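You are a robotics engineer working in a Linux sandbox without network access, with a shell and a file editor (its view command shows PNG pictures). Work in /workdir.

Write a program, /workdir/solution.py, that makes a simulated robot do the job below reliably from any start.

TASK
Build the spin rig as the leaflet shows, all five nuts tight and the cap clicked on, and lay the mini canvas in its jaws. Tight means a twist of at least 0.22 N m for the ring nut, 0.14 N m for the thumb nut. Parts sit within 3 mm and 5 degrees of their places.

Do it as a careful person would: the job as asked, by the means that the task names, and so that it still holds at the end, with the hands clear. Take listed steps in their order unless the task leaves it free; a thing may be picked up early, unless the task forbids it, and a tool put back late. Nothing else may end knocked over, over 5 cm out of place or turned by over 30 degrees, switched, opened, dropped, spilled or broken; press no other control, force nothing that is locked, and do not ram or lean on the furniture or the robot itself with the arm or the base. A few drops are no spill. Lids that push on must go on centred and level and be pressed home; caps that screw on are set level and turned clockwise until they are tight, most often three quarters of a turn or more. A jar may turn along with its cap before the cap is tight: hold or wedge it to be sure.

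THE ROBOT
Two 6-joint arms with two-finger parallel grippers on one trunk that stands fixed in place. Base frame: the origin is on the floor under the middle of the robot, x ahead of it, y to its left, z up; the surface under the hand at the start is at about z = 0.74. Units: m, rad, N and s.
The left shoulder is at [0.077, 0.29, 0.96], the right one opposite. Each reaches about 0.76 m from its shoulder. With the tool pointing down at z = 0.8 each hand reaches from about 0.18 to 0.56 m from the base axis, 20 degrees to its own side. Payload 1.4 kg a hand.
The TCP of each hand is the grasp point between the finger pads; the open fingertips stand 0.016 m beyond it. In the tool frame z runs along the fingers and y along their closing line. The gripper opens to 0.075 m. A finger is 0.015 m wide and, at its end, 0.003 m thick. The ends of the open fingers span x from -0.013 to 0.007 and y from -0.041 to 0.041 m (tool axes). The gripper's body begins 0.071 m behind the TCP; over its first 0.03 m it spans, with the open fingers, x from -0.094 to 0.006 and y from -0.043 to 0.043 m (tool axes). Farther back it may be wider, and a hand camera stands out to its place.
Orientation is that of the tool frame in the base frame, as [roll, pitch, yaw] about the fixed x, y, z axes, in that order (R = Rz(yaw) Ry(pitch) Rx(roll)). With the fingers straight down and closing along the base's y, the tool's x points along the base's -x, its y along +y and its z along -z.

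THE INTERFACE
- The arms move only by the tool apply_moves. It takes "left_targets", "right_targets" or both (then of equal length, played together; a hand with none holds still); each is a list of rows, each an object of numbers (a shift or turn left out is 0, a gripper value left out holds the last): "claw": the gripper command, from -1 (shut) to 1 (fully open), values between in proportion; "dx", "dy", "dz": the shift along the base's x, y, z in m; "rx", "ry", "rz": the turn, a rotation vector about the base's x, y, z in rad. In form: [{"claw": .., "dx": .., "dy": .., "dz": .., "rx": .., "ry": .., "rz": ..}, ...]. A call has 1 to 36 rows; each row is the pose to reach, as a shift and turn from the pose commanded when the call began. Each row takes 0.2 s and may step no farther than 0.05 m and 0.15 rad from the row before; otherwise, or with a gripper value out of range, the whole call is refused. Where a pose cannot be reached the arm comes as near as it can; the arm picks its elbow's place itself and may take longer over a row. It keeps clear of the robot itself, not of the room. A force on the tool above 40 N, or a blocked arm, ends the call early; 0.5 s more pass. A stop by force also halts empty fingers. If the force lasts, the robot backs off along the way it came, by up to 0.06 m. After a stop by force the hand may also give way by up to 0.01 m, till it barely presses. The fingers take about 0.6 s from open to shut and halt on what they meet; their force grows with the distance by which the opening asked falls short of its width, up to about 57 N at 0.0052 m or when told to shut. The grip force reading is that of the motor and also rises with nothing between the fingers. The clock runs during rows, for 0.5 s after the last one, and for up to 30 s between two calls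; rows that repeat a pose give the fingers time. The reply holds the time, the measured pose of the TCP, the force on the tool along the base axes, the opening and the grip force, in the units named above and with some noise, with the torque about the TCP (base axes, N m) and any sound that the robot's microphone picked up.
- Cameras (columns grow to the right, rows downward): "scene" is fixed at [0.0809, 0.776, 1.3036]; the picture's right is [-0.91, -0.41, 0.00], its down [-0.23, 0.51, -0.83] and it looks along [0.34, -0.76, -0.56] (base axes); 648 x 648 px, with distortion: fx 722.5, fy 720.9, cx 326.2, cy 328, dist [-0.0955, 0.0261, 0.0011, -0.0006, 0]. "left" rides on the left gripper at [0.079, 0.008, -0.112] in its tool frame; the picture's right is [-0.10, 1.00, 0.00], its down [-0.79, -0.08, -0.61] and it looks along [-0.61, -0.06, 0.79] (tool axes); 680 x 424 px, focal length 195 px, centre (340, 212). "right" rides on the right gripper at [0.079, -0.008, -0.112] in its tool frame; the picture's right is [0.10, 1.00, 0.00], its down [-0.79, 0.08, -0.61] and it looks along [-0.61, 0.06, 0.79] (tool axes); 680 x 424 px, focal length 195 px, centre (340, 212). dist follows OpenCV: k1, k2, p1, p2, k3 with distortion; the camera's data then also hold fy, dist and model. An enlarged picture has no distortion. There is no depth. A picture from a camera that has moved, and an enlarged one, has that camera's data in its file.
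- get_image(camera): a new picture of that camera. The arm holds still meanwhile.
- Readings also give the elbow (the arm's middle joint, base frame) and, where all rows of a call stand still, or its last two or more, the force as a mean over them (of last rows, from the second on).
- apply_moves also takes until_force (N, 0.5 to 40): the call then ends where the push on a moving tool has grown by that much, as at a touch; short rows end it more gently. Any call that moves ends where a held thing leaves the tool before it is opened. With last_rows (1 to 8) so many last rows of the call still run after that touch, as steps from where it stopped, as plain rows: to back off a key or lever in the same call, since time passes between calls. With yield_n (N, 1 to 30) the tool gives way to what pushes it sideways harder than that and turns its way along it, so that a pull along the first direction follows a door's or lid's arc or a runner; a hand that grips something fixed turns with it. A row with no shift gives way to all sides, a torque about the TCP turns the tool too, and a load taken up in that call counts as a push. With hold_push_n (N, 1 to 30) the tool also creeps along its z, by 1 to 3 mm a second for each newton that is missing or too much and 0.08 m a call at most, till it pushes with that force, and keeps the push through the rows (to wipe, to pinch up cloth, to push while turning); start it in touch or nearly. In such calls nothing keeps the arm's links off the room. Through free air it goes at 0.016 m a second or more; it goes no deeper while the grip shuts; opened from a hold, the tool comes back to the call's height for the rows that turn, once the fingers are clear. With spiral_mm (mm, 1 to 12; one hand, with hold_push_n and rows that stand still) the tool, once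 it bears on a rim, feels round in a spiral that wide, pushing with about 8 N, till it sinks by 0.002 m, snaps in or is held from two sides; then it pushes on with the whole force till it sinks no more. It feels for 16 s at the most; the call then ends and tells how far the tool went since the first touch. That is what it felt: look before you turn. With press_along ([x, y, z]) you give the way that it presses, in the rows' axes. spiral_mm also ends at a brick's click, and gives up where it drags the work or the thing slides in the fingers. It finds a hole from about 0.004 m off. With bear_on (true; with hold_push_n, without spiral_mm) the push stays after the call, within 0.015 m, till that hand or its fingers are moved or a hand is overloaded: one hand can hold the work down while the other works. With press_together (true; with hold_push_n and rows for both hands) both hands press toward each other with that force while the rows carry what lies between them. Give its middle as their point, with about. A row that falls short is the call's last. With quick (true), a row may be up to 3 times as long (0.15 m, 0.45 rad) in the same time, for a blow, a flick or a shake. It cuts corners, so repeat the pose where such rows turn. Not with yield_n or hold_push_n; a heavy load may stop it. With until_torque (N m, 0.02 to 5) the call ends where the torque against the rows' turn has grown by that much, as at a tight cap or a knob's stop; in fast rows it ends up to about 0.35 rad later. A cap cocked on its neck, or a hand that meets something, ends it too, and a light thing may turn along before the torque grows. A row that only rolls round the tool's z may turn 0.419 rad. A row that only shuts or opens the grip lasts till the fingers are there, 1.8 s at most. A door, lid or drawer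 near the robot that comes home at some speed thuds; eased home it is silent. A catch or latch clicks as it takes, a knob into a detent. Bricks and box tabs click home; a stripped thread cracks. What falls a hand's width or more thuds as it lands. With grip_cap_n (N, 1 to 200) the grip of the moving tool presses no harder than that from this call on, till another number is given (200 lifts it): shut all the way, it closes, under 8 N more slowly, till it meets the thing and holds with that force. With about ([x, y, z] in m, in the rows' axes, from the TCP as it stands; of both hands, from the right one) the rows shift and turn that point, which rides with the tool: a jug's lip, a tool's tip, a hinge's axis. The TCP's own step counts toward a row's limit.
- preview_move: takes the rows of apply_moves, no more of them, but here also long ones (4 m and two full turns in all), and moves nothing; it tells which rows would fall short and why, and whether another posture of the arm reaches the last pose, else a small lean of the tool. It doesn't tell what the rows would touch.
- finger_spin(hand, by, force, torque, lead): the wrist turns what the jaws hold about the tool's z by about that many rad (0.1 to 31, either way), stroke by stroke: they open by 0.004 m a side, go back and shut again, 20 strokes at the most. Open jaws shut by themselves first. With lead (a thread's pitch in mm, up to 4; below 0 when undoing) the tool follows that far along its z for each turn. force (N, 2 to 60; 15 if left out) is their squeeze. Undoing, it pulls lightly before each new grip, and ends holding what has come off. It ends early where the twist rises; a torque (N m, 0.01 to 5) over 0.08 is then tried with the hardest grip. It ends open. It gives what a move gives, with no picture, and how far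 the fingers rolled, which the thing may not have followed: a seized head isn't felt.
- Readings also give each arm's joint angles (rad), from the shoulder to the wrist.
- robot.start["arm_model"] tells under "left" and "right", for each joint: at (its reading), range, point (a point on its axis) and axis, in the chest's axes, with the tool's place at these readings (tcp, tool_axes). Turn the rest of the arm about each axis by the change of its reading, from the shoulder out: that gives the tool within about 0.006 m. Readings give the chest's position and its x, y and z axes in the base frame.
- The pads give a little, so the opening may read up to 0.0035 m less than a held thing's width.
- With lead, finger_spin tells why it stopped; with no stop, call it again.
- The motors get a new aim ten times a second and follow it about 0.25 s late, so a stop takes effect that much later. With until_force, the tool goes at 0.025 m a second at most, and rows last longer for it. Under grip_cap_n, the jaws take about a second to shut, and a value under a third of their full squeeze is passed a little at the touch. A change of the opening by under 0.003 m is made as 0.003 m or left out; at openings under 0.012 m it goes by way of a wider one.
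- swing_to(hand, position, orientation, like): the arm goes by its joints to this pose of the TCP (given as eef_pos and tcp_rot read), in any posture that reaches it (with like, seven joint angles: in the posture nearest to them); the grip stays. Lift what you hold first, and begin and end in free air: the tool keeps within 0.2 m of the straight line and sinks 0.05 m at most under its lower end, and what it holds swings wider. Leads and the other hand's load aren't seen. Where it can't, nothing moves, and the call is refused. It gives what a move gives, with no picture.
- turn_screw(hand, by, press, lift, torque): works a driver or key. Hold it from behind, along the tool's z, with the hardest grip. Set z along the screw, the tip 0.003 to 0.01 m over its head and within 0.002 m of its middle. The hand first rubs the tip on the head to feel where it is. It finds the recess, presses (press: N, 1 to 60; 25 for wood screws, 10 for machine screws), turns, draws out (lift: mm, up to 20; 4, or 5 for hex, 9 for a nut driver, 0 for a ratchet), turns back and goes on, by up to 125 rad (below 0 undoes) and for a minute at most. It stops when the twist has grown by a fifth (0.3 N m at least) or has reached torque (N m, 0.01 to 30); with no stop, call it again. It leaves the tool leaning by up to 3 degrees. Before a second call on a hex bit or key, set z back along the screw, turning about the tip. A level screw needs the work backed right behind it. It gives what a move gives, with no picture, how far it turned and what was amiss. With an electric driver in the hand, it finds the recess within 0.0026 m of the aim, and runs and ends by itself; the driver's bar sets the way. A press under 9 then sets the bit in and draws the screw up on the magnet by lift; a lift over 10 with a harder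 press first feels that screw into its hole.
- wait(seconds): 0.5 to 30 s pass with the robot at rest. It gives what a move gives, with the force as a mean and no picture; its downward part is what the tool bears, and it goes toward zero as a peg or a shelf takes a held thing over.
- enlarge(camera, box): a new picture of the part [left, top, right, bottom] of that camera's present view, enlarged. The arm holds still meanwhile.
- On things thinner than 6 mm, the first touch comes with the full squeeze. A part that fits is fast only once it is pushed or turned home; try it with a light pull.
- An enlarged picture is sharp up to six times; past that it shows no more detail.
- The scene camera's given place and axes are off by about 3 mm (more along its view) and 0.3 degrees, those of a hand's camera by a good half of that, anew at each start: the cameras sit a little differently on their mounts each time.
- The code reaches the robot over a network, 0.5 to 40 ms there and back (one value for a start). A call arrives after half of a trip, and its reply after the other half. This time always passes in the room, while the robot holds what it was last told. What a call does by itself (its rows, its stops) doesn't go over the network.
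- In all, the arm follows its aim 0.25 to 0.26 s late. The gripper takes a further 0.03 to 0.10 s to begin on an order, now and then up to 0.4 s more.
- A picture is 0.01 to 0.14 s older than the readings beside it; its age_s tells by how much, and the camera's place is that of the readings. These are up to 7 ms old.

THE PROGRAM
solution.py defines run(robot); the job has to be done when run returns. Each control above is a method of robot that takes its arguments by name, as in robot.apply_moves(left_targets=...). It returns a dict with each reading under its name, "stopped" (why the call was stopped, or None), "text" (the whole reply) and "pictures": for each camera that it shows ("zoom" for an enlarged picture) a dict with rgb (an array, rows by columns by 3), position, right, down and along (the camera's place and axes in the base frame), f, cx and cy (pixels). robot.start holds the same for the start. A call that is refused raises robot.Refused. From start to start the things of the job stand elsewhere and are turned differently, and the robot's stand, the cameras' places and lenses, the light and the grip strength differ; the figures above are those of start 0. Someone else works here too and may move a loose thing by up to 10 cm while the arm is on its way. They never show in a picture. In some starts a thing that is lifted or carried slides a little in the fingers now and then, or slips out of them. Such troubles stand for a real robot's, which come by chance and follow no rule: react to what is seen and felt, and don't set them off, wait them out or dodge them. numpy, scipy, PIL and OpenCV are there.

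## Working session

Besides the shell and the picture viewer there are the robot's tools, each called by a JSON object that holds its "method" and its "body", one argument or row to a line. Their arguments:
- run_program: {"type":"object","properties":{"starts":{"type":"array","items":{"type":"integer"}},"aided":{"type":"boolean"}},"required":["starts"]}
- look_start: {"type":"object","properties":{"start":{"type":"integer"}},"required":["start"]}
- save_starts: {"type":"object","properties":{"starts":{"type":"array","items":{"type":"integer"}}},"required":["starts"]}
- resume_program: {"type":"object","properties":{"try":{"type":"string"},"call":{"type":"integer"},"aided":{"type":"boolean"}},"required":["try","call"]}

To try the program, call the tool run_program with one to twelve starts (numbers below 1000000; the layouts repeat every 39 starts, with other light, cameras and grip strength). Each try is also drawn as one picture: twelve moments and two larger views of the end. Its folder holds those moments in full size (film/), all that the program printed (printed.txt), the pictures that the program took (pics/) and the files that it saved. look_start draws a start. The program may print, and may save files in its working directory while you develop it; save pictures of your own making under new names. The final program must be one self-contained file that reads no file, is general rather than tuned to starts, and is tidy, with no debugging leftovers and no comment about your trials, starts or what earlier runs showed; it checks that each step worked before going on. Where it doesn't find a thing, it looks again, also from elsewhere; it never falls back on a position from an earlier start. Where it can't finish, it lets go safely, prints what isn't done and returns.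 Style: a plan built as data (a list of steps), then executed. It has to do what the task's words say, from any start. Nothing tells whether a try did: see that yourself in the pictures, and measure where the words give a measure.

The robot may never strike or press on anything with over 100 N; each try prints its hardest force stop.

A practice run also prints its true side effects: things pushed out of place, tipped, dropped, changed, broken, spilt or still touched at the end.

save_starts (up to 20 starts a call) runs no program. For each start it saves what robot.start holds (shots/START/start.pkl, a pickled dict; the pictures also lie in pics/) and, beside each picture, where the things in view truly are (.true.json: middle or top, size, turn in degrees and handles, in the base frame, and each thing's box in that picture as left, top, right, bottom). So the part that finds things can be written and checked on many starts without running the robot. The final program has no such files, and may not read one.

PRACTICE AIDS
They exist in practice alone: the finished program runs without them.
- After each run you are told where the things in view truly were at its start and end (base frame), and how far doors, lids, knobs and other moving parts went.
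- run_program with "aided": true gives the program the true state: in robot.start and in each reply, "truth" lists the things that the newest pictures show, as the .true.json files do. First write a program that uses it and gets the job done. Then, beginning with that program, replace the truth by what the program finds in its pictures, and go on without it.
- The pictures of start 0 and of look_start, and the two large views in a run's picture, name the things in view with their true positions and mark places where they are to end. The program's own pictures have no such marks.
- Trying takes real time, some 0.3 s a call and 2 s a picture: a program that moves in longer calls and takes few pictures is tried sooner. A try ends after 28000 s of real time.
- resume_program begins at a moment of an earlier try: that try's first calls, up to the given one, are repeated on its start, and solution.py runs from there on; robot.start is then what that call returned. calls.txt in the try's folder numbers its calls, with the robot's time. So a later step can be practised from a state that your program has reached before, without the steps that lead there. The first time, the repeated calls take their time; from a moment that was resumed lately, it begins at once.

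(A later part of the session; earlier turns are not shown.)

View /workdir/out/m0.png

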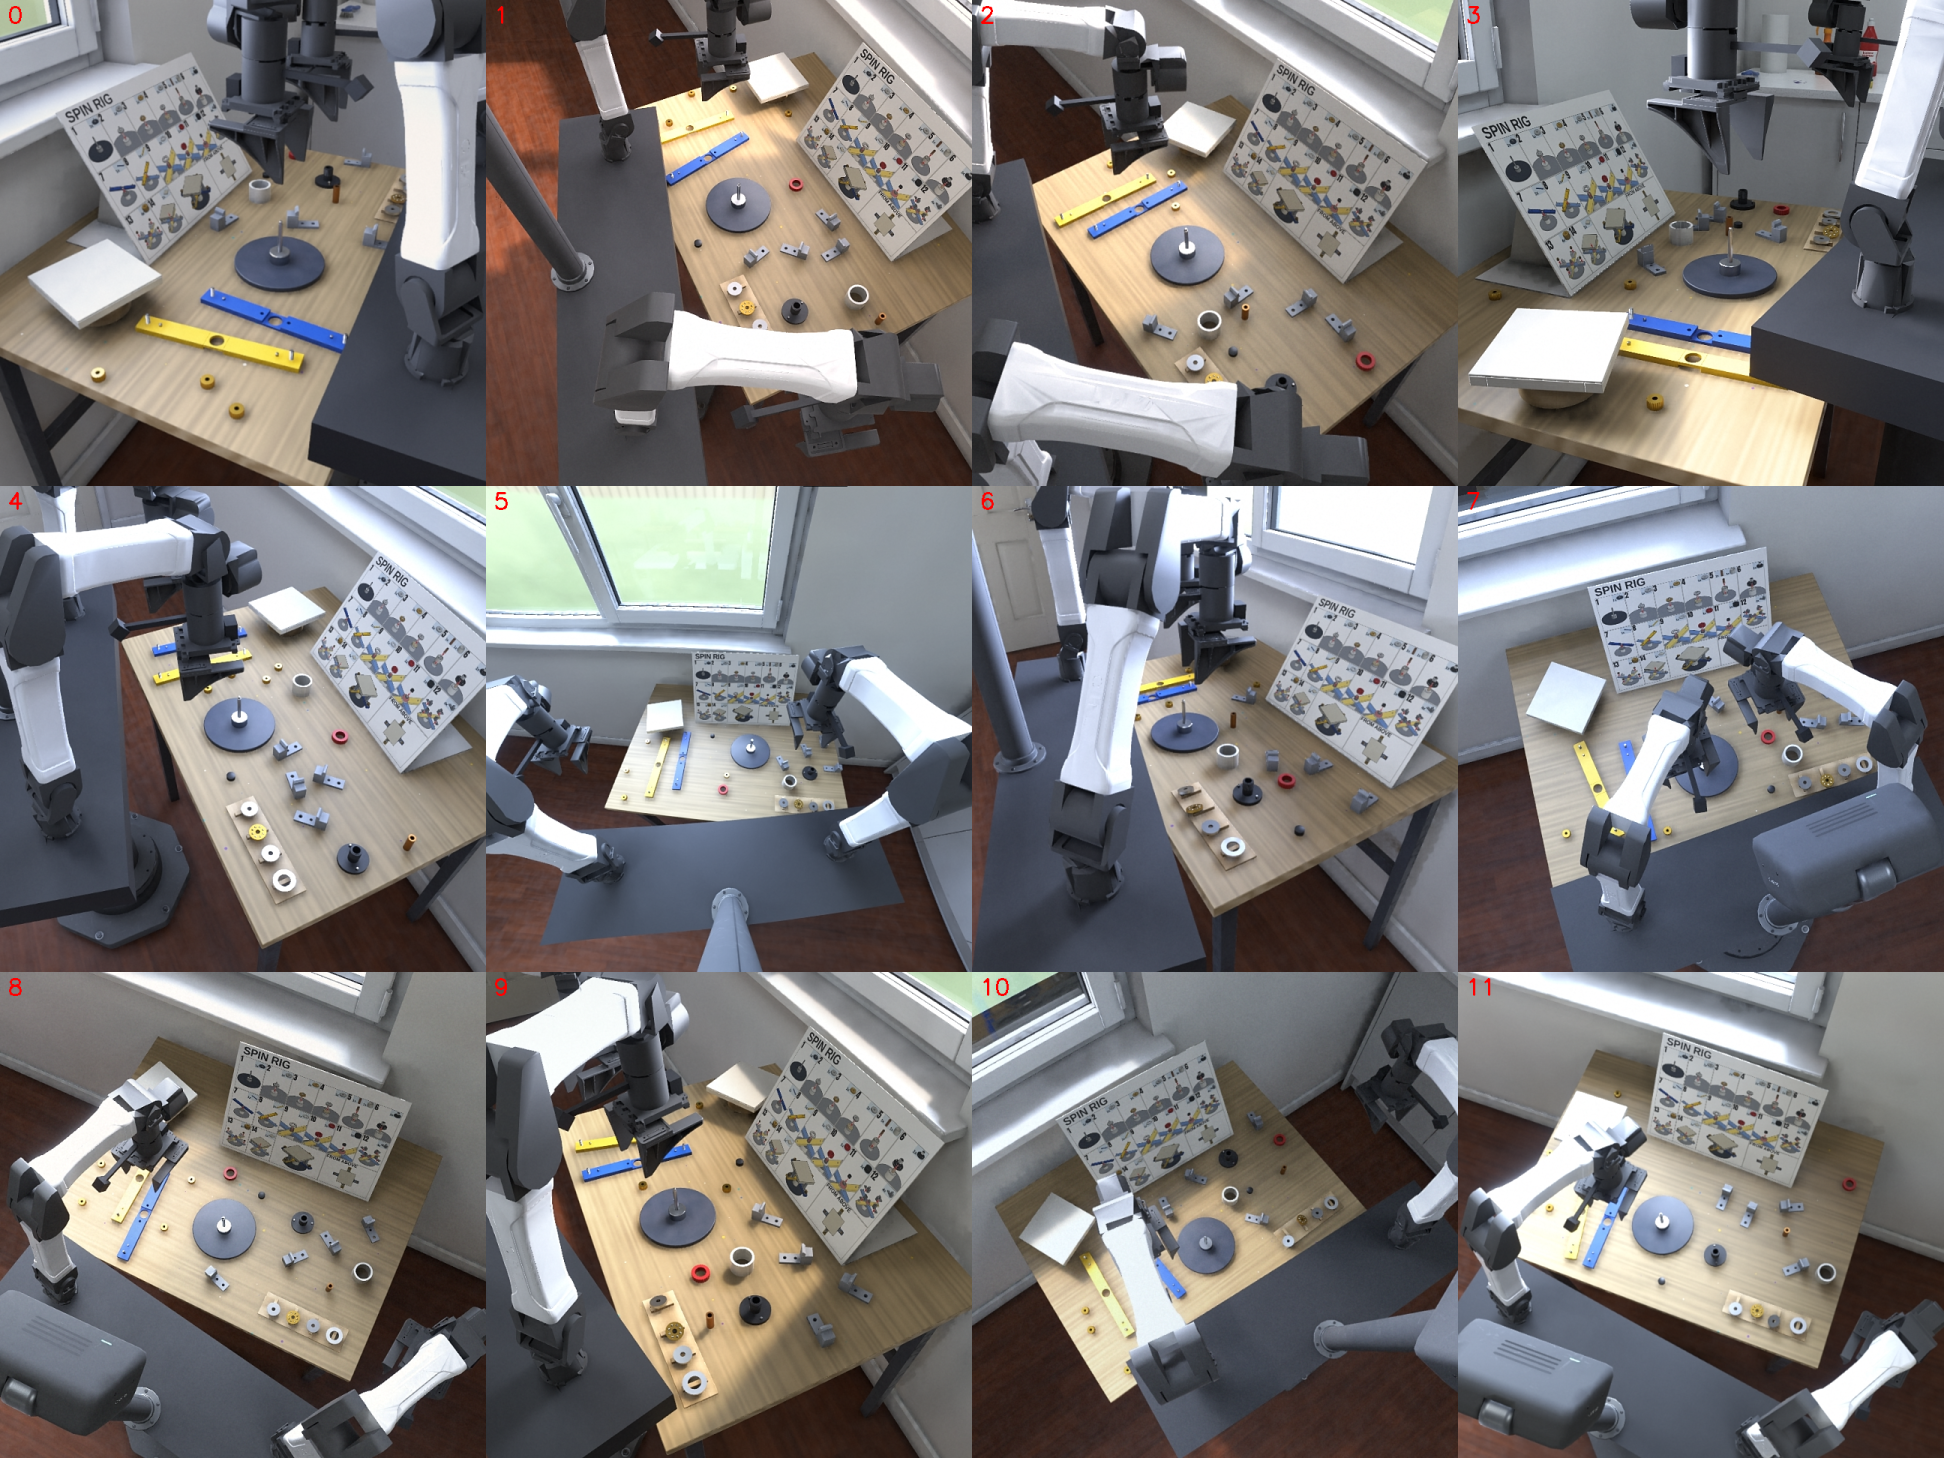

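```bash
cd /workdir; cat > solution.py <<'EOF'
import numpy as np, pickle, os, time, sys
from scipy.spatial.transform import Rotation as Ro
def run(robot):
    print(os.getcwd(), os.path.exists('/workdir/tools'), os.cpu_count(), sys.version)
    s=robot.start
    p=np.array(s['right_eef_pos']); R=Ro.from_euler('xyz',s['right_tcp_rot'])
    log=[]
    def go(p1,R1=None,n=None,hold=0,**kw):
        nonlocal p,R
        p1=np.array(p1,float); R1=R1 or R
        rv=(R1*R.inv()).as_rotvec()
        n=n or max(1,int(np.ceil(max(np.linalg.norm(p1-p)/0.025,np.linalg.norm(rv)/0.12))))
        rows=[dict(zip(['dx','dy','dz','rx','ry','rz'],map(float,np.r_[p1-p,rv]*i/n))) for i in range(1,n+1)]
        rows+=rows[-1:]*hold
        t=time.time()
        r=robot.apply_moves(right_targets=rows,**kw)
        p,R=p1,R1
        rep(r,time.time()-t)
        return r
    def rep(r,dt=0):
        e=(np.array(r['right_eef_pos'])-p)*1000
        er=(Ro.from_euler('xyz',r['right_tcp_rot'])*R.inv()).as_rotvec()*1000
        print(r['time_s'],'%.2f'%dt,np.round(p*1000,1),'e',np.round(e,1),np.round(er),'F',r['right_ft_force'],r['right_joint angles'])
        log.append((p.copy(),R.as_matrix(),{k:v for k,v in r.items() if k!='pictures'}))
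    D=Ro.from_euler('xyz',[np.pi,0,np.pi])
    r=robot.apply_moves(left_targets=[dict(dy=0.03*i) for i in range(1,7)])
    r=go([0.36,-0.12,0.88],D)
    print(r['text'])
    for i in range(3): rep(robot.wait(seconds=1.0))
    for ax in range(3):
        for sg in [1]*8+[-1]*10+[1]*2:
            d=np.zeros(3);d[ax]=sg*0.001
            go(p+d)
    for ax in range(3):
        for sg in [1,-1,-1,1]:
            d=np.zeros(3);d[ax]=sg*0.02
            go(p+d,n=3)
    pickle.dump(log,open('log.pkl','wb'))
EOF
```

```text
(no output)
```

{"method": "run_program", "body": {
  "starts": [0]
}}

```text
start 0: the program ran to its end; ended at 64 s after 77 calls; force stops 0; side effects: none; picture: runs/004_start0/film.png
truly, at the start (base frame, m): round rig base middle [0.348, 0.043, 0.786], turned -86.0 degrees; bearing washer middle [0.2, -0.21, 0.754], turned 88.0 degrees; bearing washer middle [0.182, -0.314, 0.754], turned 91.0 degrees; ball cage middle [0.198, -0.262, 0.755], turned 88.0 degrees; splash sleeve middle [0.475, -0.167, 0.757], turned -113.0 degrees; bronze bush middle [0.322, -0.219, 0.759], turned -28.0 degrees; rig hub middle [0.364, -0.298, 0.76], turned -64.0 degrees; lower cross bar middle [0.298, 0.187, 0.753], turned -5.0 degrees; upper cross bar middle [0.357, 0.268, 0.753], turned 5.0 degrees; wide clamp washer middle [0.194, -0.368, 0.754], turned 88.0 degrees; canvas jaw middle [0.354, -0.099, 0.76], turned -158.0 degrees; canvas jaw middle [0.198, -0.091, 0.76], turned -177.0 degrees; canvas jaw middle [0.498, -0.043, 0.76], turned -104.0 degrees; canvas jaw middle [0.327, -0.42, 0.76], turned 8.0 degrees; mini canvas middle [0.57, 0.267, 0.795], turned -110.0 degrees; ring nut middle [0.478, -0.4, 0.746], turned 48.0 degrees
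truly, at the end (base frame, m): round rig base middle [0.348, 0.043, 0.786], turned -86.0 degrees; bearing washer middle [0.2, -0.21, 0.754], turned 88.0 degrees; bearing washer middle [0.182, -0.314, 0.754], turned 91.0 degrees; ball cage middle [0.198, -0.262, 0.755], turned 88.0 degrees; splash sleeve middle [0.475, -0.167, 0.757], turned -113.0 degrees; bronze bush middle [0.322, -0.219, 0.759], turned -28.0 degrees; rig hub middle [0.364, -0.298, 0.76], turned -64.0 degrees; lower cross bar middle [0.298, 0.187, 0.753], turned -5.0 degrees; upper cross bar middle [0.357, 0.268, 0.753], turned 5.0 degrees; wide clamp washer middle [0.194, -0.368, 0.754], turned 88.0 degrees; canvas jaw middle [0.354, -0.099, 0.76], turned -158.0 degrees; canvas jaw middle [0.198, -0.091, 0.76], turned -177.0 degrees; canvas jaw middle [0.498, -0.043, 0.76], turned -104.0 degrees; canvas jaw middle [0.327, -0.42, 0.76], turned 8.0 degrees; mini canvas middle [0.57, 0.267, 0.795], turned -110.0 degrees; ring nut middle [0.478, -0.4, 0.746], turned 48.0 degrees
04, 0.0, 1.59, 1.061, 1.564, 0.489]
46.6 0.51 [ 360. -120.  882.] e [-2.8  1.3 -1.2] [-2. 16. -2.] F [0.4, 0.3, -0.8] [0.485, 0.504, 0.0, 1.59, 1.061, 1.564, 0.489]
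47.3 0.77 [ 360. -120.  881.] e [-2.7  1.1 -0.3] [-2. 16. -2.] F [0.3, 0.2, -0.5] [0.485, 0.504, 0.0, 1.59, 1.059, 1.564, 0.489]
48.0 0.50 [ 360. -120.  880.] e [-2.5  1.5  0.6] [-0. 14. -2.] F [0.8, 1.3, 0.7] [0.485, 0.504, 0.0, 1.59, 1.059, 1.564, 0.489]
48.8 0.47 [ 360. -120.  879.] e [-1.4  2.2  1.3] [ 2. 10. -2.] F [0.8, 2.5, 0.8] [0.485, 0.504, 0.0, 1.592, 1.054, 1.564, 0.489]
49.5 0.51 [ 360. -120.  878.] e [-0.6  2.8  2.1] [ 4.  5. -2.] F [3.6, 1.8, 1.4] [0.487, 0.504, 0.0, 1.592, 1.049, 1.564, 0.489]
50.2 0.51 [ 360. -120.  879.] e [-0.2  2.9  1.1] [ 6.  5. -2.] F [3.4, 2.3, 0.5] [0.485, 0.504, 0.0, 1.592, 1.047, 1.564, 0.489]
50.9 0.49 [ 360. -120.  880.] e [-0.3  2.8  0.1] [ 6.  5. -2.] F [2.3, 2.1, 0.8] [0.485, 0.504, 0.0, 1.592, 1.047, 1.564, 0.489]
52.0 0.76 [ 380. -120.  880.] e [-2.2  3.3  2.6] [ 13. -10.  -5.] F [-6.8, -2.0, -1.0] [0.466, 0.548, 0.0, 1.511, 1.068, 1.566, 0.471]
53.1 0.91 [ 360. -120.  880.] e [-0.5 -1.4 -3.8] [-7. 28.  6.] F [5.7, 2.5, 0.8] [0.476, 0.527, 0.0, 1.578, 1.065, 1.564, 0.471]
54.3 0.70 [ 340. -120.  880.] e [ 0.3 -1.  -3.4] [-8. 26. 10.] F [6.1, 3.0, 0.1] [0.503, 0.463, 0.0, 1.674, 1.031, 1.564, 0.494]
55.4 0.70 [ 360. -120.  880.] e [-1.6  2.3  2.9] [ 13. -10.  -4.] F [-6.1, -1.8, -0.6] [0.485, 0.48, 0.0, 1.614, 1.033, 1.564, 0.49]
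56.5 0.69 [ 360. -100.  880.] e [-1.4 -1.9  4. ] [12. -9. 11.] F [-6.9, -4.6, 0.2] [0.524, 0.511, 0.0, 1.562, 1.054, 1.566, 0.513]
57.6 0.72 [ 360. -120.  880.] e [-0.4  3.5 -0.5] [ 2.  9. -7.] F [4.0, 2.2, 0.8] [0.487, 0.511, 0.0, 1.585, 1.054, 1.566, 0.494]
58.7 1.01 [ 360. -140.  880.] e [-2.5  2.  -5.3] [-5. 23. -9.] F [5.0, 3.3, -0.3] [0.44, 0.49, 0.0, 1.641, 1.037, 1.566, 0.449]
59.9 0.70 [ 360. -120.  880.] e [-1.9 -2.5 -0.6] [ 4.  3. 11.] F [-4.0, -3.1, -0.9] [0.478, 0.49, 0.0, 1.614, 1.037, 1.566, 0.468]
61.0 0.72 [ 360. -120.  900.] e [-0.8 -1.1 -6.8] [ 1. 10.  7.] F [-2.0, -3.0, -2.5] [0.478, 0.49, 0.0, 1.56, 1.101, 1.566, 0.473]
62.1 0.68 [ 360. -120.  880.] e [ 1.3 -0.2  5.9] [ 7. -4.  6.] F [0.4, 0.7, 2.9] [0.478, 0.49, 0.0, 1.587, 1.058, 1.566, 0.473]
63.2 0.65 [ 360. -120.  860.] e [ 1.3  0.2 10.5] [11. -9.  5.] F [-0.3, -0.5, 2.9] [0.48, 0.503, 0.0, 1.632, 0.995, 1.566, 0.473]
64.3 0.95 [ 360. -120.  880.] e [-1.1 -1.5 -3.9] [4. 7. 6.] F [-2.8, -1.4, -1.7] [0.478, 0.503, 0.0, 1.611, 1.031, 1.566, 0.473]
```

```bash
cd /workdir; d=$(ls -d runs/* | tail -1); ls $d; cat $d/printed.txt
```

```text
calls.txt
film
film.png
log.pkl
pics
printed.txt
solution.py
/workdir/runs/004_start0 True 2 3.13.15 (main, Aug  5 2026, 12:25:43) [GCC 15.3.0]
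3.3 1.04 [ 360. -120.  880.] e [-2.9  1.1  9. ] [ 6.  4. -6.] F [-0.1, 0.9, 2.0] [0.485, 0.482, 0.0, 1.59, 1.07, 1.564, 0.49]
time_s: 3.3
left_eef_pos: [0.3059, 0.3079, 0.9852]
left_tcp_rot: [-3.138, -0.019, 3.136]
left_ft_force: [5.0, -0.2, 2.0]
left_torque: [0.06, 0.05, 0.07]
left_opening: 0.075
left_grasp_force: 0.0
left_joint angles: [-0.028, 0.086, 0.0, 1.721, 1.356, 1.567, -0.033]
left_elbow: [0.1028, 0.301, 1.2231]
right_eef_pos: [0.3571, -0.1189, 0.889]
right_tcp_rot: [3.136, -0.004, 3.136]
right_ft_force: [-0.1, 0.9, 2.0]
right_torque: [0.0, 0.09, -0.05]
right_opening: 0.075
right_grasp_force: 0.0
right_joint angles: [0.485, 0.482, 0.0, 1.59, 1.07, 1.564, 0.49]
right_elbow: [0.1859, -0.234, 1.194]
right joints allow a turn about the tool's z of: [1.571, -2.618]
chest position: [-0.0002, -0.0, 0.96]
chest axes: [[1.0, 0.0, 0.0], [0.0, 1.0, 0.0], [0.0, 0.0, 1.0]]
4.8 0.00 [ 360. -120.  880.] e [0.1 2.7 8.3] [13. -9. -4.] F [0.6, -0.1, 2.2] [0.485, 0.482, 0.0, 1.59, 1.056, 1.564, 0.487]
6.3 0.00 [ 360. -120.  880.] e [0.1 2.7 8.3] [13. -9. -4.] F [0.4, 0.2, 2.4] [0.485, 0.482, 0.0, 1.59, 1.056, 1.564, 0.487]
7.8 0.00 [ 360. -120.  880.] e [0.1 2.7 8.3] [13. -9. -4.] F [-1.0, 0.7, 1.9] [0.485, 0.482, 0.0, 1.59, 1.056, 1.564, 0.487]
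8.5 0.52 [ 361. -120.  880.] e [-0.8  2.8  8.2] [13. -9. -4.] F [-1.5, -0.2, 1.1] [0.485, 0.482, 0.0, 1.59, 1.056, 1.564, 0.487]
9.2 0.52 [ 362. -120.  880.] e [-2.   2.5  6.5] [11. -7. -4.] F [-3.1, 0.4, 1.6] [0.485, 0.487, 0.0, 1.59, 1.054, 1.564, 0.487]
9.9 0.49 [ 363. -120.  880.] e [-2.8  2.3  5.7] [ 9. -3. -4.] F [-4.3, -0.6, 1.1] [0.485, 0.49, 0.0, 1.59, 1.054, 1.564, 0.487]
10.7 0.48 [ 364. -120.  880.] e [-4.3  2.2  4.7] [ 9. -2. -4.] F [-3.9, -1.9, 0.8] [0.485, 0.492, 0.0, 1.588, 1.054, 1.564, 0.487]
11.4 0.48 [ 365. -120.  880.] e [-5.3  2.2  4.7] [ 9. -2. -4.] F [-4.3, -2.1, 0.4] [0.485, 0.492, 0.0, 1.588, 1.054, 1.564, 0.487]
12.1 0.69 [ 366. -120.  880.] e [-6.4  2.2  4. ] [ 8. -0. -2.] F [-5.6, -1.9, 0.1] [0.485, 0.496, 0.0, 1.588, 1.054, 1.564, 0.487]
12.8 0.48 [ 367. -120.  880.] e [-6.4  2.7  2.9] [ 6.  2. -2.] F [-6.1, -3.3, -1.4] [0.483, 0.501, 0.0, 1.583, 1.056, 1.564, 0.487]
13.6 0.47 [ 368. -120.  880.] e [-5.7  2.   3. ] [ 7. -0. -4.] F [-6.3, -2.7, -1.4] [0.482, 0.504, 0.0, 1.578, 1.056, 1.564, 0.485]
14.3 0.48 [ 367. -120.  880.] e [-4.3  2.2  2.9] [ 7. -0. -4.] F [-5.9, -2.4, -1.3] [0.482, 0.506, 0.0, 1.576, 1.056, 1.564, 0.483]
15.0 0.47 [ 366. -120.  880.] e [-3.3  2.3  3. ] [ 7. -0. -4.] F [-3.6, -2.4, -0.1] [0.482, 0.506, 0.0, 1.578, 1.056, 1.564, 0.483]
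15.7 0.46 [ 365. -120.  880.] e [-2.3  2.3  3. ] [ 7. -0. -4.] F [-2.2, 0.1, 0.7] [0.482, 0.506, 0.0, 1.578, 1.054, 1.564, 0.485]
16.4 0.43 [ 364. -120.  880.] e [-1.3  2.3  3. ] [ 7. -0. -4.] F [-1.8, 0.4, 0.2] [0.482, 0.506, 0.0, 1.578, 1.054, 1.564, 0.485]
17.1 0.68 [ 363. -120.  880.] e [-0.3  2.3  3. ] [ 7. -0. -4.] F [1.2, 0.9, 0.9] [0.482, 0.506, 0.0, 1.578, 1.054, 1.564, 0.485]
17.9 0.53 [ 362. -120.  880.] e [0.6 2.3 3.1] [ 7. -0. -4.] F [2.2, 1.1, 1.3] [0.482, 0.504, 0.0, 1.578, 1.054, 1.564, 0.485]
18.6 0.46 [ 361. -120.  880.] e [0.  1.9 1.8] [ 6.  4. -2.] F [3.5, 2.1, 1.8] [0.483, 0.504, 0.0, 1.583, 1.054, 1.564, 0.485]
19.3 0.46 [ 360. -120.  880.] e [0.3 2.  1.6] [ 4.  5. -2.] F [3.7, 1.2, 0.6] [0.483, 0.504, 0.0, 1.585, 1.054, 1.564, 0.485]
20.0 0.46 [ 359. -120.  880.] e [-0.8  1.5  0. ] [ 2. 10.  0.] F [4.3, 1.8, 1.4] [0.485, 0.504, 0.0, 1.593, 1.052, 1.564, 0.485]
20.7 0.45 [ 358. -120.  880.] e [0.1 1.8 0. ] [ 2. 10.  0.] F [5.1, 2.7, 0.1] [0.485, 0.504, 0.0, 1.593, 1.052, 1.564, 0.485]
21.4 0.48 [ 359. -120.  880.] e [-0.6  1.5  0. ] [ 2. 10.  0.] F [3.0, 1.9, 1.2] [0.483, 0.504, 0.0, 1.593, 1.052, 1.564, 0.485]
22.2 0.83 [ 360. -120.  880.] e [-1.5  1.3 -0.1] [ 2. 10. -2.] F [1.5, 2.1, -0.7] [0.483, 0.504, 0.0, 1.592, 1.052, 1.564, 0.485]
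22.9 0.49 [ 360. -119.  880.] e [-1.7  0.6 -0.1] [ 2. 10.  0.] F [1.9, 0.5, -0.1] [0.485, 0.504, 0.0, 1.592, 1.052, 1.564, 0.485]
23.6 0.48 [ 360. -118.  880.] e [-1.8 -0.2 -0.1] [ 2. 10.  0.] F [1.6, 1.2, 0.0] [0.485, 0.504, 0.0, 1.592, 1.052, 1.564, 0.485]
24.3 0.50 [ 360. -117.  880.] e [-1.8 -0.8  0. ] [ 2. 10.  2.] F [2.0, 0.0, 0.0] [0.487, 0.504, 0.0, 1.592, 1.052, 1.564, 0.485]
25.0 0.51 [ 360. -116.  880.] e [-1.9 -1.6 -0.1] [ 2. 10.  2.] F [-0.5, -0.7, 0.0] [0.487, 0.504, 0.0, 1.592, 1.052, 1.564, 0.485]
25.8 0.48 [ 360. -115.  880.] e [-2.3 -2.  -0.1] [ 2. 10.  4.] F [-1.4, -0.9, 0.0] [0.489, 0.504, 0.0, 1.592, 1.052, 1.564, 0.485]
26.5 0.47 [ 360. -114.  880.] e [-2.6 -2.5 -0.1] [ 2. 10.  6.] F [-2.9, -2.7, -1.3] [0.49, 0.506, 0.0, 1.592, 1.052, 1.564, 0.485]
27.2 0.70 [ 360. -113.  880.] e [-3.1 -3.  -0.1] [ 2. 10.  6.] F [-3.4, -3.0, -0.6] [0.492, 0.506, 0.0, 1.592, 1.052, 1.564, 0.487]
27.9 0.46 [ 360. -112.  880.] e [-3.1 -2.5  0. ] [2. 9. 8.] F [-4.2, -2.7, -1.0] [0.496, 0.506, 0.0, 1.59, 1.052, 1.564, 0.49]
28.6 0.45 [ 360. -113.  880.] e [-3.  -1.4  0. ] [2. 9. 8.] F [-3.8, -2.6, -0.7] [0.496, 0.506, 0.0, 1.59, 1.052, 1.564, 0.49]
29.4 0.45 [ 360. -114.  880.] e [-2.9 -0.6  0. ] [2. 9. 8.] F [-3.9, -3.5, -0.8] [0.496, 0.506, 0.0, 1.59, 1.052, 1.564, 0.49]
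30.1 0.46 [ 360. -115.  880.] e [-2.6 -0.5  0.1] [2. 9. 4.] F [-1.7, -1.0, -0.3] [0.494, 0.506, 0.0, 1.59, 1.052, 1.564, 0.489]
30.8 0.46 [ 360. -116.  880.] e [-2.3  0.2  0.1] [2. 9. 4.] F [-0.5, -0.8, -0.1] [0.492, 0.504, 0.0, 1.59, 1.052, 1.564, 0.489]
31.5 0.49 [ 360. -117.  880.] e [-2.2  1.   0. ] [4. 9. 4.] F [1.2, 1.4, 0.4] [0.492, 0.504, 0.0, 1.592, 1.052, 1.564, 0.489]
32.2 0.72 [ 360. -118.  880.] e [-1.9  1.9  0.1] [4. 9. 2.] F [0.4, 1.6, -0.3] [0.49, 0.504, 0.0, 1.592, 1.052, 1.564, 0.489]
33.0 0.45 [ 360. -119.  880.] e [-1.9  2.9  0.2] [4. 9. 2.] F [1.0, 0.2, -0.1] [0.49, 0.504, 0.0, 1.59, 1.052, 1.564, 0.489]
33.7 0.51 [ 360. -120.  880.] e [-1.9  3.8  0.2] [2. 9. 2.] F [0.3, -0.4, -0.3] [0.49, 0.504, 0.0, 1.592, 1.052, 1.564, 0.489]
34.4 0.54 [ 360. -121.  880.] e [-1.6  3.9  0.1] [ 4.  9. -1.] F [2.4, 2.1, 1.0] [0.487, 0.504, 0.0, 1.592, 1.052, 1.564, 0.489]
35.1 0.54 [ 360. -122.  880.] e [-1.2  4.3  0.4] [ 4.  9. -4.] F [2.9, 2.9, -0.8] [0.485, 0.504, 0.0, 1.592, 1.052, 1.564, 0.487]
35.8 0.48 [ 360. -121.  880.] e [-1.2  3.3  0.4] [ 2.  9. -2.] F [1.2, 2.6, -0.4] [0.485, 0.504, 0.0, 1.592, 1.052, 1.564, 0.487]
36.5 0.40 [ 360. -120.  880.] e [-1.2  2.4  0.4] [ 2.  9. -2.] F [1.8, 1.8, -0.7] [0.485, 0.504, 0.0, 1.592, 1.052, 1.564, 0.489]
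37.2 0.66 [ 360. -120.  881.] e [-1.2  2.4 -0.6] [ 2.  9. -2.] F [1.7, 2.4, -0.3] [0.485, 0.504, 0.0, 1.592, 1.052, 1.564, 0.489]
38.0 0.43 [ 360. -120.  882.] e [-1.5  2.6 -1.5] [ 2.  9. -2.] F [1.2, 1.4, -0.9] [0.487, 0.504, 0.0, 1.592, 1.052, 1.564, 0.489]
38.7 0.44 [ 360. -120.  883.] e [-1.6  2.6 -2.5] [ 2.  9. -2.] F [0.4, 1.7, -0.6] [0.487, 0.504, 0.0, 1.59, 1.054, 1.564, 0.489]
39.4 0.42 [ 360. -120.  884.] e [-1.7  2.6 -3.4] [ 2. 11. -2.] F [0.8, 1.0, 0.0] [0.487, 0.504, 0.0, 1.59, 1.054, 1.564, 0.489]
40.1 0.46 [ 360. -120.  885.] e [-1.7  2.2 -4.3] [ 2. 11. -2.] F [0.5, 0.7, -1.0] [0.485, 0.504, 0.0, 1.59, 1.054, 1.564, 0.489]
40.8 0.50 [ 360. -120.  886.] e [-1.8  1.7 -5.4] [ 2. 12. -2.] F [1.2, 0.7, -1.2] [0.485, 0.504, 0.0, 1.59, 1.056, 1.564, 0.489]
41.6 0.54 [ 360. -120.  887.] e [-2.5  1.7 -6.4] [ 1. 14. -2.] F [-0.2, 0.3, -1.9] [0.487, 0.504, 0.0, 1.59, 1.058, 1.564, 0.489]
42.3 0.77 [ 360. -120.  888.] e [-2.9  1.4 -7. ] [-2. 16. -2.] F [0.4, 0.8, -1.1] [0.487, 0.504, 0.0, 1.59, 1.061, 1.564, 0.489]
43.0 0.53 [ 360. -120.  887.] e [-3.2  0.9 -6. ] [-2. 17. -2.] F [-1.4, 0.4, -1.5] [0.485, 0.504, 0.0, 1.59, 1.063, 1.564, 0.489]
43.7 0.54 [ 360. -120.  886.] e [-2.9  0.9 -5. ] [-2. 16. -2.] F [1.2, 0.4, -0.1] [0.485, 0.504, 0.0, 1.59, 1.061, 1.564, 0.487]
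44.4 0.49 [ 360. -120.  885.] e [-2.8  1.  -4.1] [-2. 16. -2.] F [0.4, 2.1, -0.2] [0.485, 0.504, 0.0, 1.59, 1.061, 1.564, 0.489]
45.2 0.52 [ 360. -120.  884.] e [-3.   1.2 -3.1] [-2. 16. -2.] F [-0.2, 0.5, -1.1] [0.485, 0.504, 0.0, 1.59, 1.061, 1.564, 0.489]
45.9 0.50 [ 360. -120.  883.] e [-2.8  1.  -2.2] [-2. 16. -2.] F [-0.8, 0.9, -0.9] [0.485, 0.504, 0.0, 1.59, 1.061, 1.564, 0.489]
46.6 0.51 [ 360. -120.  882.] e [-2.8  1.3 -1.2] [-2. 16. -2.] F [0.4, 0.3, -0.8] [0.485, 0.504, 0.0, 1.59, 1.061, 1.564, 0.489]
47.3 0.77 [ 360. -120.  881.] e [-2.7  1.1 -0.3] [-2. 16. -2.] F [0.3, 0.2, -0.5] [0.485, 0.504, 0.0, 1.59, 1.059, 1.564, 0.489]
48.0 0.50 [ 360. -120.  880.] e [-2.5  1.5  0.6] [-0. 14. -2.] F [0.8, 1.3, 0.7] [0.485, 0.504, 0.0, 1.59, 1.059, 1.564, 0.489]
48.8 0.47 [ 360. -120.  879.] e [-1.4  2.2  1.3] [ 2. 10. -2.] F [0.8, 2.5, 0.8] [0.485, 0.504, 0.0, 1.592, 1.054, 1.564, 0.489]
49.5 0.51 [ 360. -120.  878.] e [-0.6  2.8  2.1] [ 4.  5. -2.] F [3.6, 1.8, 1.4] [0.487, 0.504, 0.0, 1.592, 1.049, 1.564, 0.489]
50.2 0.51 [ 360. -120.  879.] e [-0.2  2.9  1.1] [ 6.  5. -2.] F [3.4, 2.3, 0.5] [0.485, 0.504, 0.0, 1.592, 1.047, 1.564, 0.489]
50.9 0.49 [ 360. -120.  880.] e [-0.3  2.8  0.1] [ 6.  5. -2.] F [2.3, 2.1, 0.8] [0.485, 0.504, 0.0, 1.592, 1.047, 1.564, 0.489]
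52.0 0.76 [ 380. -120.  880.] e [-2.2  3.3  2.6] [ 13. -10.  -5.] F [-6.8, -2.0, -1.0] [0.466, 0.548, 0.0, 1.511, 1.068, 1.566, 0.471]
53.1 0.91 [ 360. -120.  880.] e [-0.5 -1.4 -3.8] [-7. 28.  6.] F [5.7, 2.5, 0.8] [0.476, 0.527, 0.0, 1.578, 1.065, 1.564, 0.471]
54.3 0.70 [ 340. -120.  880.] e [ 0.3 -1.  -3.4] [-8. 26. 10.] F [6.1, 3.0, 0.1] [0.503, 0.463, 0.0, 1.674, 1.031, 1.564, 0.494]
55.4 0.70 [ 360. -120.  880.] e [-1.6  2.3  2.9] [ 13. -10.  -4.] F [-6.1, -1.8, -0.6] [0.485, 0.48, 0.0, 1.614, 1.033, 1.564, 0.49]
56.5 0.69 [ 360. -100.  880.] e [-1.4 -1.9  4. ] [12. -9. 11.] F [-6.9, -4.6, 0.2] [0.524, 0.511, 0.0, 1.562, 1.054, 1.566, 0.513]
57.6 0.72 [ 360. -120.  880.] e [-0.4  3.5 -0.5] [ 2.  9. -7.] F [4.0, 2.2, 0.8] [0.487, 0.511, 0.0, 1.585, 1.054, 1.566, 0.494]
58.7 1.01 [ 360. -140.  880.] e [-2.5  2.  -5.3] [-5. 23. -9.] F [5.0, 3.3, -0.3] [0.44, 0.49, 0.0, 1.641, 1.037, 1.566, 0.449]
59.9 0.70 [ 360. -120.  880.] e [-1.9 -2.5 -0.6] [ 4.  3. 11.] F [-4.0, -3.1, -0.9] [0.478, 0.49, 0.0, 1.614, 1.037, 1.566, 0.468]
61.0 0.72 [ 360. -120.  900.] e [-0.8 -1.1 -6.8] [ 1. 10.  7.] F [-2.0, -3.0, -2.5] [0.478, 0.49, 0.0, 1.56, 1.101, 1.566, 0.473]
62.1 0.68 [ 360. -120.  880.] e [ 1.3 -0.2  5.9] [ 7. -4.  6.] F [0.4, 0.7, 2.9] [0.478, 0.49, 0.0, 1.587, 1.058, 1.566, 0.473]
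63.2 0.65 [ 360. -120.  860.] e [ 1.3  0.2 10.5] [11. -9.  5.] F [-0.3, -0.5, 2.9] [0.48, 0.503, 0.0, 1.632, 0.995, 1.566, 0.473]
64.3 0.95 [ 360. -120.  880.] e [-1.1 -1.5 -3.9] [4. 7. 6.] F [-2.8, -1.4, -1.7] [0.478, 0.503, 0.0, 1.611, 1.031, 1.566, 0.473]
```

```bash
cd /workdir
cat > tools/an1.py <<'EOF'
import pickle,numpy as np,sys
from scipy.spatial.transform import Rotation as Ro
np.set_printoptions(suppress=True,linewidth=200,precision=4)
J=[0,1,3,4,5,6]
class K:
    def __init__(s,m):
        s.q0=np.array(m['at'])[J];s.P=np.array(m['point'])[J]+[0,0,.96];s.A=np.array(m['axis'])[J];s.A/=np.linalg.norm(s.A,axis=1)[:,None]
        s.p=np.array(m['tcp'])+[0,0,.96];s.R=Ro.from_matrix(np.array(m['tool_axes']).T).as_matrix()
    def fk(s,q):
        R=np.eye(3);t=np.zeros(3);A=[];P=[]
        for i in range(6):
            A.append(R@s.A[i]);P.append(R@s.P[i]+t)
            r=Ro.from_rotvec(s.A[i]*(q[i]-s.q0[i])).as_matrix()
            t=t+R@(s.P[i]-r@s.P[i]);R=R@r
        p=R@s.p+t;A=np.array(A);P=np.array(P)
        return p,R@s.R,np.vstack([np.cross(A,p-P).T,A.T])
    def ik(s,p,R,q):
        q=np.array(q)
        for _ in range(10):
            a,b,Jm=s.fk(q);e=np.r_[p-a,Ro.from_matrix(R@b.T).as_rotvec()];q=q+np.linalg.solve(Jm,e)
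        return q
if __name__=='__main__':
    st=pickle.load(open('shots/0/start.pkl','rb'));k=K(st['arm_model']['right'])
    print(k.fk(np.array([0,0,np.pi/2,np.pi/2,np.pi/2,0])))
    log=pickle.load(open('runs/004_start0/log.pkl','rb'));ql=None
    for p,R,r in log[:16]+log[-13:]:
        qr=np.array(r['right_joint angles'])[J]
        qa=k.ik(np.array(r['right_eef_pos']),Ro.from_euler('xyz',r['right_tcp_rot']).as_matrix(),qr);qc=k.ik(p,R,qr)
        print('ik-read',np.round((qa-qr)*1000,1),'moved',np.round((qa-(ql if ql is not None else qa))*1000,1),'cmd-act',np.round((qc-qa)*1000,1));ql=qa
EOF
python3 tools/an1.py
```

```text
(array([ 0.2811, -0.3   ,  1.0437]), array([[-1.    , -0.0002,  0.0001],
       [-0.0002,  1.    , -0.    ],
       [-0.0001, -0.    , -1.    ]]), array([[ 0.    ,  0.0837, -0.1803, -0.2404,  0.    , -0.0001],
       [ 0.2211,  0.    , -0.    , -0.    , -0.1664,  0.0439],
       [-0.    , -0.201 , -0.2011,  0.0439,  0.0001, -0.    ],
       [ 0.    , -0.0001, -0.0001, -0.0001, -1.    ,  0.0001],
       [ 0.    ,  1.    ,  1.    ,  1.    , -0.0001, -0.    ],
       [ 1.    ,  0.    , -0.    , -0.    , -0.0002, -1.    ]]))
ik-read [-0.4  0.5 -2.   2.1 -0.1  0.4] moved [0. 0. 0. 0. 0. 0.] cmd-act [ -2.5  16.5  11.3 -28.7   6.8  -8.1]
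ik-read [-0.2  0.2 -1.   0.6 -0.1  1.6] moved [  0.2  -0.2   1.  -15.5  -0.1  -1.8] cmd-act [ -2.7  16.8  10.3 -13.2   6.9  -6.3]
ik-read [-0.2  0.2 -1.   0.6 -0.1  1.6] moved [0. 0. 0. 0. 0. 0.] cmd-act [ -2.7  16.8  10.3 -13.2   6.9  -6.3]
ik-read [-0.2  0.2 -1.   0.6 -0.1  1.6] moved [0. 0. 0. 0. 0. 0.] cmd-act [ -2.7  16.8  10.3 -13.2   6.9  -6.3]
ik-read [-0.   0.9 -1.5  0.5 -0.1  1.7] moved [ 0.1  0.6 -0.5 -0.1  0.   0.1] cmd-act [ -4.   19.5   5.8 -11.4   6.9  -7.6]
ik-read [-0.1 -1.1  1.3 -0.6  0.7  1.6] moved [-0.1  3.   2.7 -3.1  0.8 -0.1] cmd-act [-5.1 19.7 -2.  -6.6  6.1 -8.7]
ik-read [-0.9  1.2 -2.8  2.6  0.6  0.9] moved [-0.7  5.3 -4.1  3.2 -0.1 -0.7] cmd-act [-5.6 17.7 -2.9 -8.1  6.2 -9.2]
ik-read [-0.7 -0.7  3.4 -0.8  0.1  1.1] moved [ 0.2  0.   4.2 -3.4 -0.5  0.2] cmd-act [ -6.9  21.  -12.3  -2.9   6.7 -10.5]
ik-read [-0.7 -0.7  3.4 -0.8  0.1  1.1] moved [0. 0. 0. 0. 0. 0.] cmd-act [ -8.1  24.3 -17.4  -1.1   6.7 -11.7]
ik-read [-0.4 -2.1  2.6 -0.4  0.  -0.7] moved [ 0.3  2.7 -0.8  0.4 -0.1 -1.7] cmd-act [ -9.5  25.  -21.7   0.3   6.7 -11.1]
ik-read [ 1.9  0.8  0.6 -0.5  0.9 -0.4] moved [ 0.3  7.9 -7.1  1.9  0.8  0.3] cmd-act [-11.   20.5 -19.8   0.2   5.9 -12.6]
ik-read [-0.9 -0.2  1.7 -0.9  0.9 -0.1] moved [-3.8  2.1 -3.9 -0.4  0.  -1.8] cmd-act [ -8.3  21.8 -21.1   2.4   5.8 -12. ]
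ik-read [-0.9 -0.4  1.3 -0.3  0.9  1.8] moved [-0.   1.8 -2.3  0.5 -0.  -0. ] cmd-act [ -7.2  16.6 -13.6   0.    5.8 -10.8]
ik-read [-0.7 -0.3 -1.2  0.1  0.9  2.1] moved [ 0.2  0.1 -0.5  0.4  0.   0.2] cmd-act [-6.2 13.2 -7.9 -2.2  5.8 -9.8]
ik-read [-0.7 -0.3 -1.2  2.1  0.9  0.1] moved [ 0. -0. -0.  0.  0.  0.] cmd-act [-5.1  9.9 -2.8 -4.   5.8 -8.7]
ik-read [-0.7 -0.3 -1.2  2.1  0.9  0.1] moved [0. 0. 0. 0. 0. 0.] cmd-act [-3.9  6.6  2.3 -5.8  5.8 -7.5]
ik-read [ 0.6  0.5 -0.5  0.5 -0.5 -1.7] moved [ 4.3 -1.2 14.7 -8.6 -1.5  2.3] cmd-act [-3.5 -5.5  7.9 -4.2  7.3 -5.1]
ik-read [-0.2 -0.3  0.9 -0.5 -1.9 -0.5] moved [-19.8  43.2 -79.6  20.    0.6 -16.8] cmd-act [ -6.5  18.7 -17.1  13.    6.7 -11.1]
ik-read [ 1.2 -1.   1.1 -0.5 -0.1  0.5] moved [ 11.4 -21.7  67.3  -3.   -0.2   1. ] cmd-act [  5.  -27.   20.2 -21.2   6.8  10.7]
ik-read [-0.1  0.1 -1.1  1.3  1.1 -0.7] moved [ 25.7 -63.   93.7 -32.2   1.2  21.7] cmd-act [  4.3 -28.5  22.8 -20.8   5.6  14. ]
ik-read [ 1.2  0.7 -0.6 -0.1  0.3 -0.1] moved [-16.7  17.7 -59.5   0.6  -0.8  -3.4] cmd-act [ -4.1  18.3 -14.   10.5   6.4  -7.6]
ik-read [-1.1  0.2  0.8  0.2 -0.9 -0.5] moved [ 36.7  30.5 -50.6  21.4   0.7  22.6] cmd-act [  3.7  24.1 -19.2   8.6   5.7  14.3]
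ik-read [ 0.5 -0.3  0.3 -1.1 -0.9  0.2] moved [-35.4  -0.5  22.5  -1.3   0.  -18.3] cmd-act [ -5.4 -11.7  14.1  -9.6   5.7 -11.9]
ik-read [-0.1 -1.6  1.  -2.5 -0.2 -0.4] moved [-47.6 -22.3  56.7 -18.5   0.7 -45.7] cmd-act [ -4.5 -22.    6.6  -7.7   4.9 -13. ]
ik-read [-0.2  1.   0.5  0.2  0.2 -0.7] moved [ 37.8   2.6 -27.5   2.8   0.4  18.8] cmd-act [  4.4   8.  -15.2   6.1   4.6  14.9]
ik-read [ 1.  -0.2  1.  -1.4 -0.3 -0.4] moved [  1.3  -1.2 -53.6  62.4  -0.5   5.3] cmd-act [  3.1 -10.2 -14.2  15.8   5.1   9.7]
ik-read [ 1.   1.1 -0.6 -0.3  0.7  0.5] moved [ -0.1   1.3  25.5 -41.9   1.    0.9] cmd-act [  3.2   8.   13.  -14.3   4.    8.8]
ik-read [-0.8  0.2 -1.  -0.3 -0.6  1.8] moved [  0.3  12.1  44.6 -62.9  -1.3   1.3] cmd-act [  2.9  20.3  14.4 -21.8   5.3   7.5]
ik-read [-0.2 -0.9  1.1  1.1 -1.6 -0.6] moved [ -1.4  -1.1 -18.8  37.4  -1.1  -2.4] cmd-act [  4.3  -3.1 -12.8  11.3   6.4   9.9]
```

```bash
cd /workdir; mkdir -p dev; cat > dev/base0.py <<'EOF'
import numpy as np, pickle, os, time, sys
from scipy.spatial.transform import Rotation as Ro
sys.path.insert(0,'/workdir/tools')
from an1 import K,J
class A:
    def __init__(s,robot,h):
        s.r=robot;s.h=h;st=robot.start;s.k=K(st['arm_model'][h])
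        s.p=np.array(st[h+'_eef_pos']);s.R=Ro.from_euler('xyz',st[h+'_tcp_rot']);s.last=st;s.log=[];s.claw=1
    def go(s,p1,R1=None,n=None,hold=2,claw=None,**kw):
        p1=np.array(p1,float); R1=R1 or s.R
        rv=(R1*s.R.inv()).as_rotvec()
        n=n or max(1,int(np.ceil(max(np.linalg.norm(p1-s.p)/0.04,np.linalg.norm(rv)/0.13))))
        if claw is not None: s.claw=claw
        rows=[dict(zip(['dx','dy','dz','rx','ry','rz'],map(float,np.r_[p1-s.p,rv]*i/n)),claw=s.claw) for i in range(1,n+1)]
        rows+=rows[-1:]*hold
        r=s.r.apply_moves(**{s.h+'_targets':rows},**kw)
        s.p,s.R=p1,R1;s.last=r
        ex=[l for l in r['text'].split('\n') if 'reach' in l or 'stop' in l]
        if ex or r['stopped']: print(p1,r['stopped'],ex)
        return r
    def shot(s,box=None,cam=None,tag=''):
        cam=cam or s.h
        r=s.r.get_image(camera=cam) if box is None else s.r.enlarge(camera=cam,box=box)
        pic=list(r['pictures'].values())[0]
        s.log.append(dict(pic=pic,read={k:v for k,v in s.last.items() if k!='pictures'},cmd=(s.p.copy(),s.R.as_matrix()),tag=tag,hand=s.h,cam=cam,truth=r.get('truth')))
        return r
def down(yaw=0,pitch=0):
    return Ro.from_euler('z',yaw)*Ro.from_euler('y',-pitch)*Ro.from_euler('xyz',[np.pi,0,np.pi])
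EOF
cat > solution.py <<'EOF'
import sys; sys.path.insert(0,'/workdir/dev')
from base0 import *
def run(robot):
    L,R=A(robot,'left'),A(robot,'right')
    L.go([0.28,0.42,0.98])
    t=time.time()
    r=R.shot(); print(time.time()-t, r.keys(), r['text'])
    for p,y,pt in [([.40,-.05,.97],0,0),([.36,0.0,.90],0.5,0),([.36,0.04,.86],0.7,0),([.36,0.04,.86],-0.3,0),([.36,0.04,.86],1.7,0),([.36,-0.1,.86],0.5,0),([.36,-0.25,.86],0.,0),([.36,-0.25,.86],-1.2,0),([.36,-0.25,.86],1.2,0),([.48,-0.3,.84],0,0),([.28,-0.3,.84],0,0),([.36,-0.3,.95],0,0),([.50,-0.2,.92],0,0.5)]:
        R.go(p,down(y,pt)); R.shot(); R.shot([227,100,453,241])
    R.go([.36,-0.3,.95],down(0),claw=-1); R.shot(); R.shot([227,130,453,271])
    print(robot.preview_move(right_targets=[dict(dx=-0.16,dz=-0.19)])['text'])
    print(robot.preview_move(right_targets=[dict(dx=0.01)]))
    pickle.dump(R.log,open('log.pkl','wb'))
EOF
```

```text
(no output)
```

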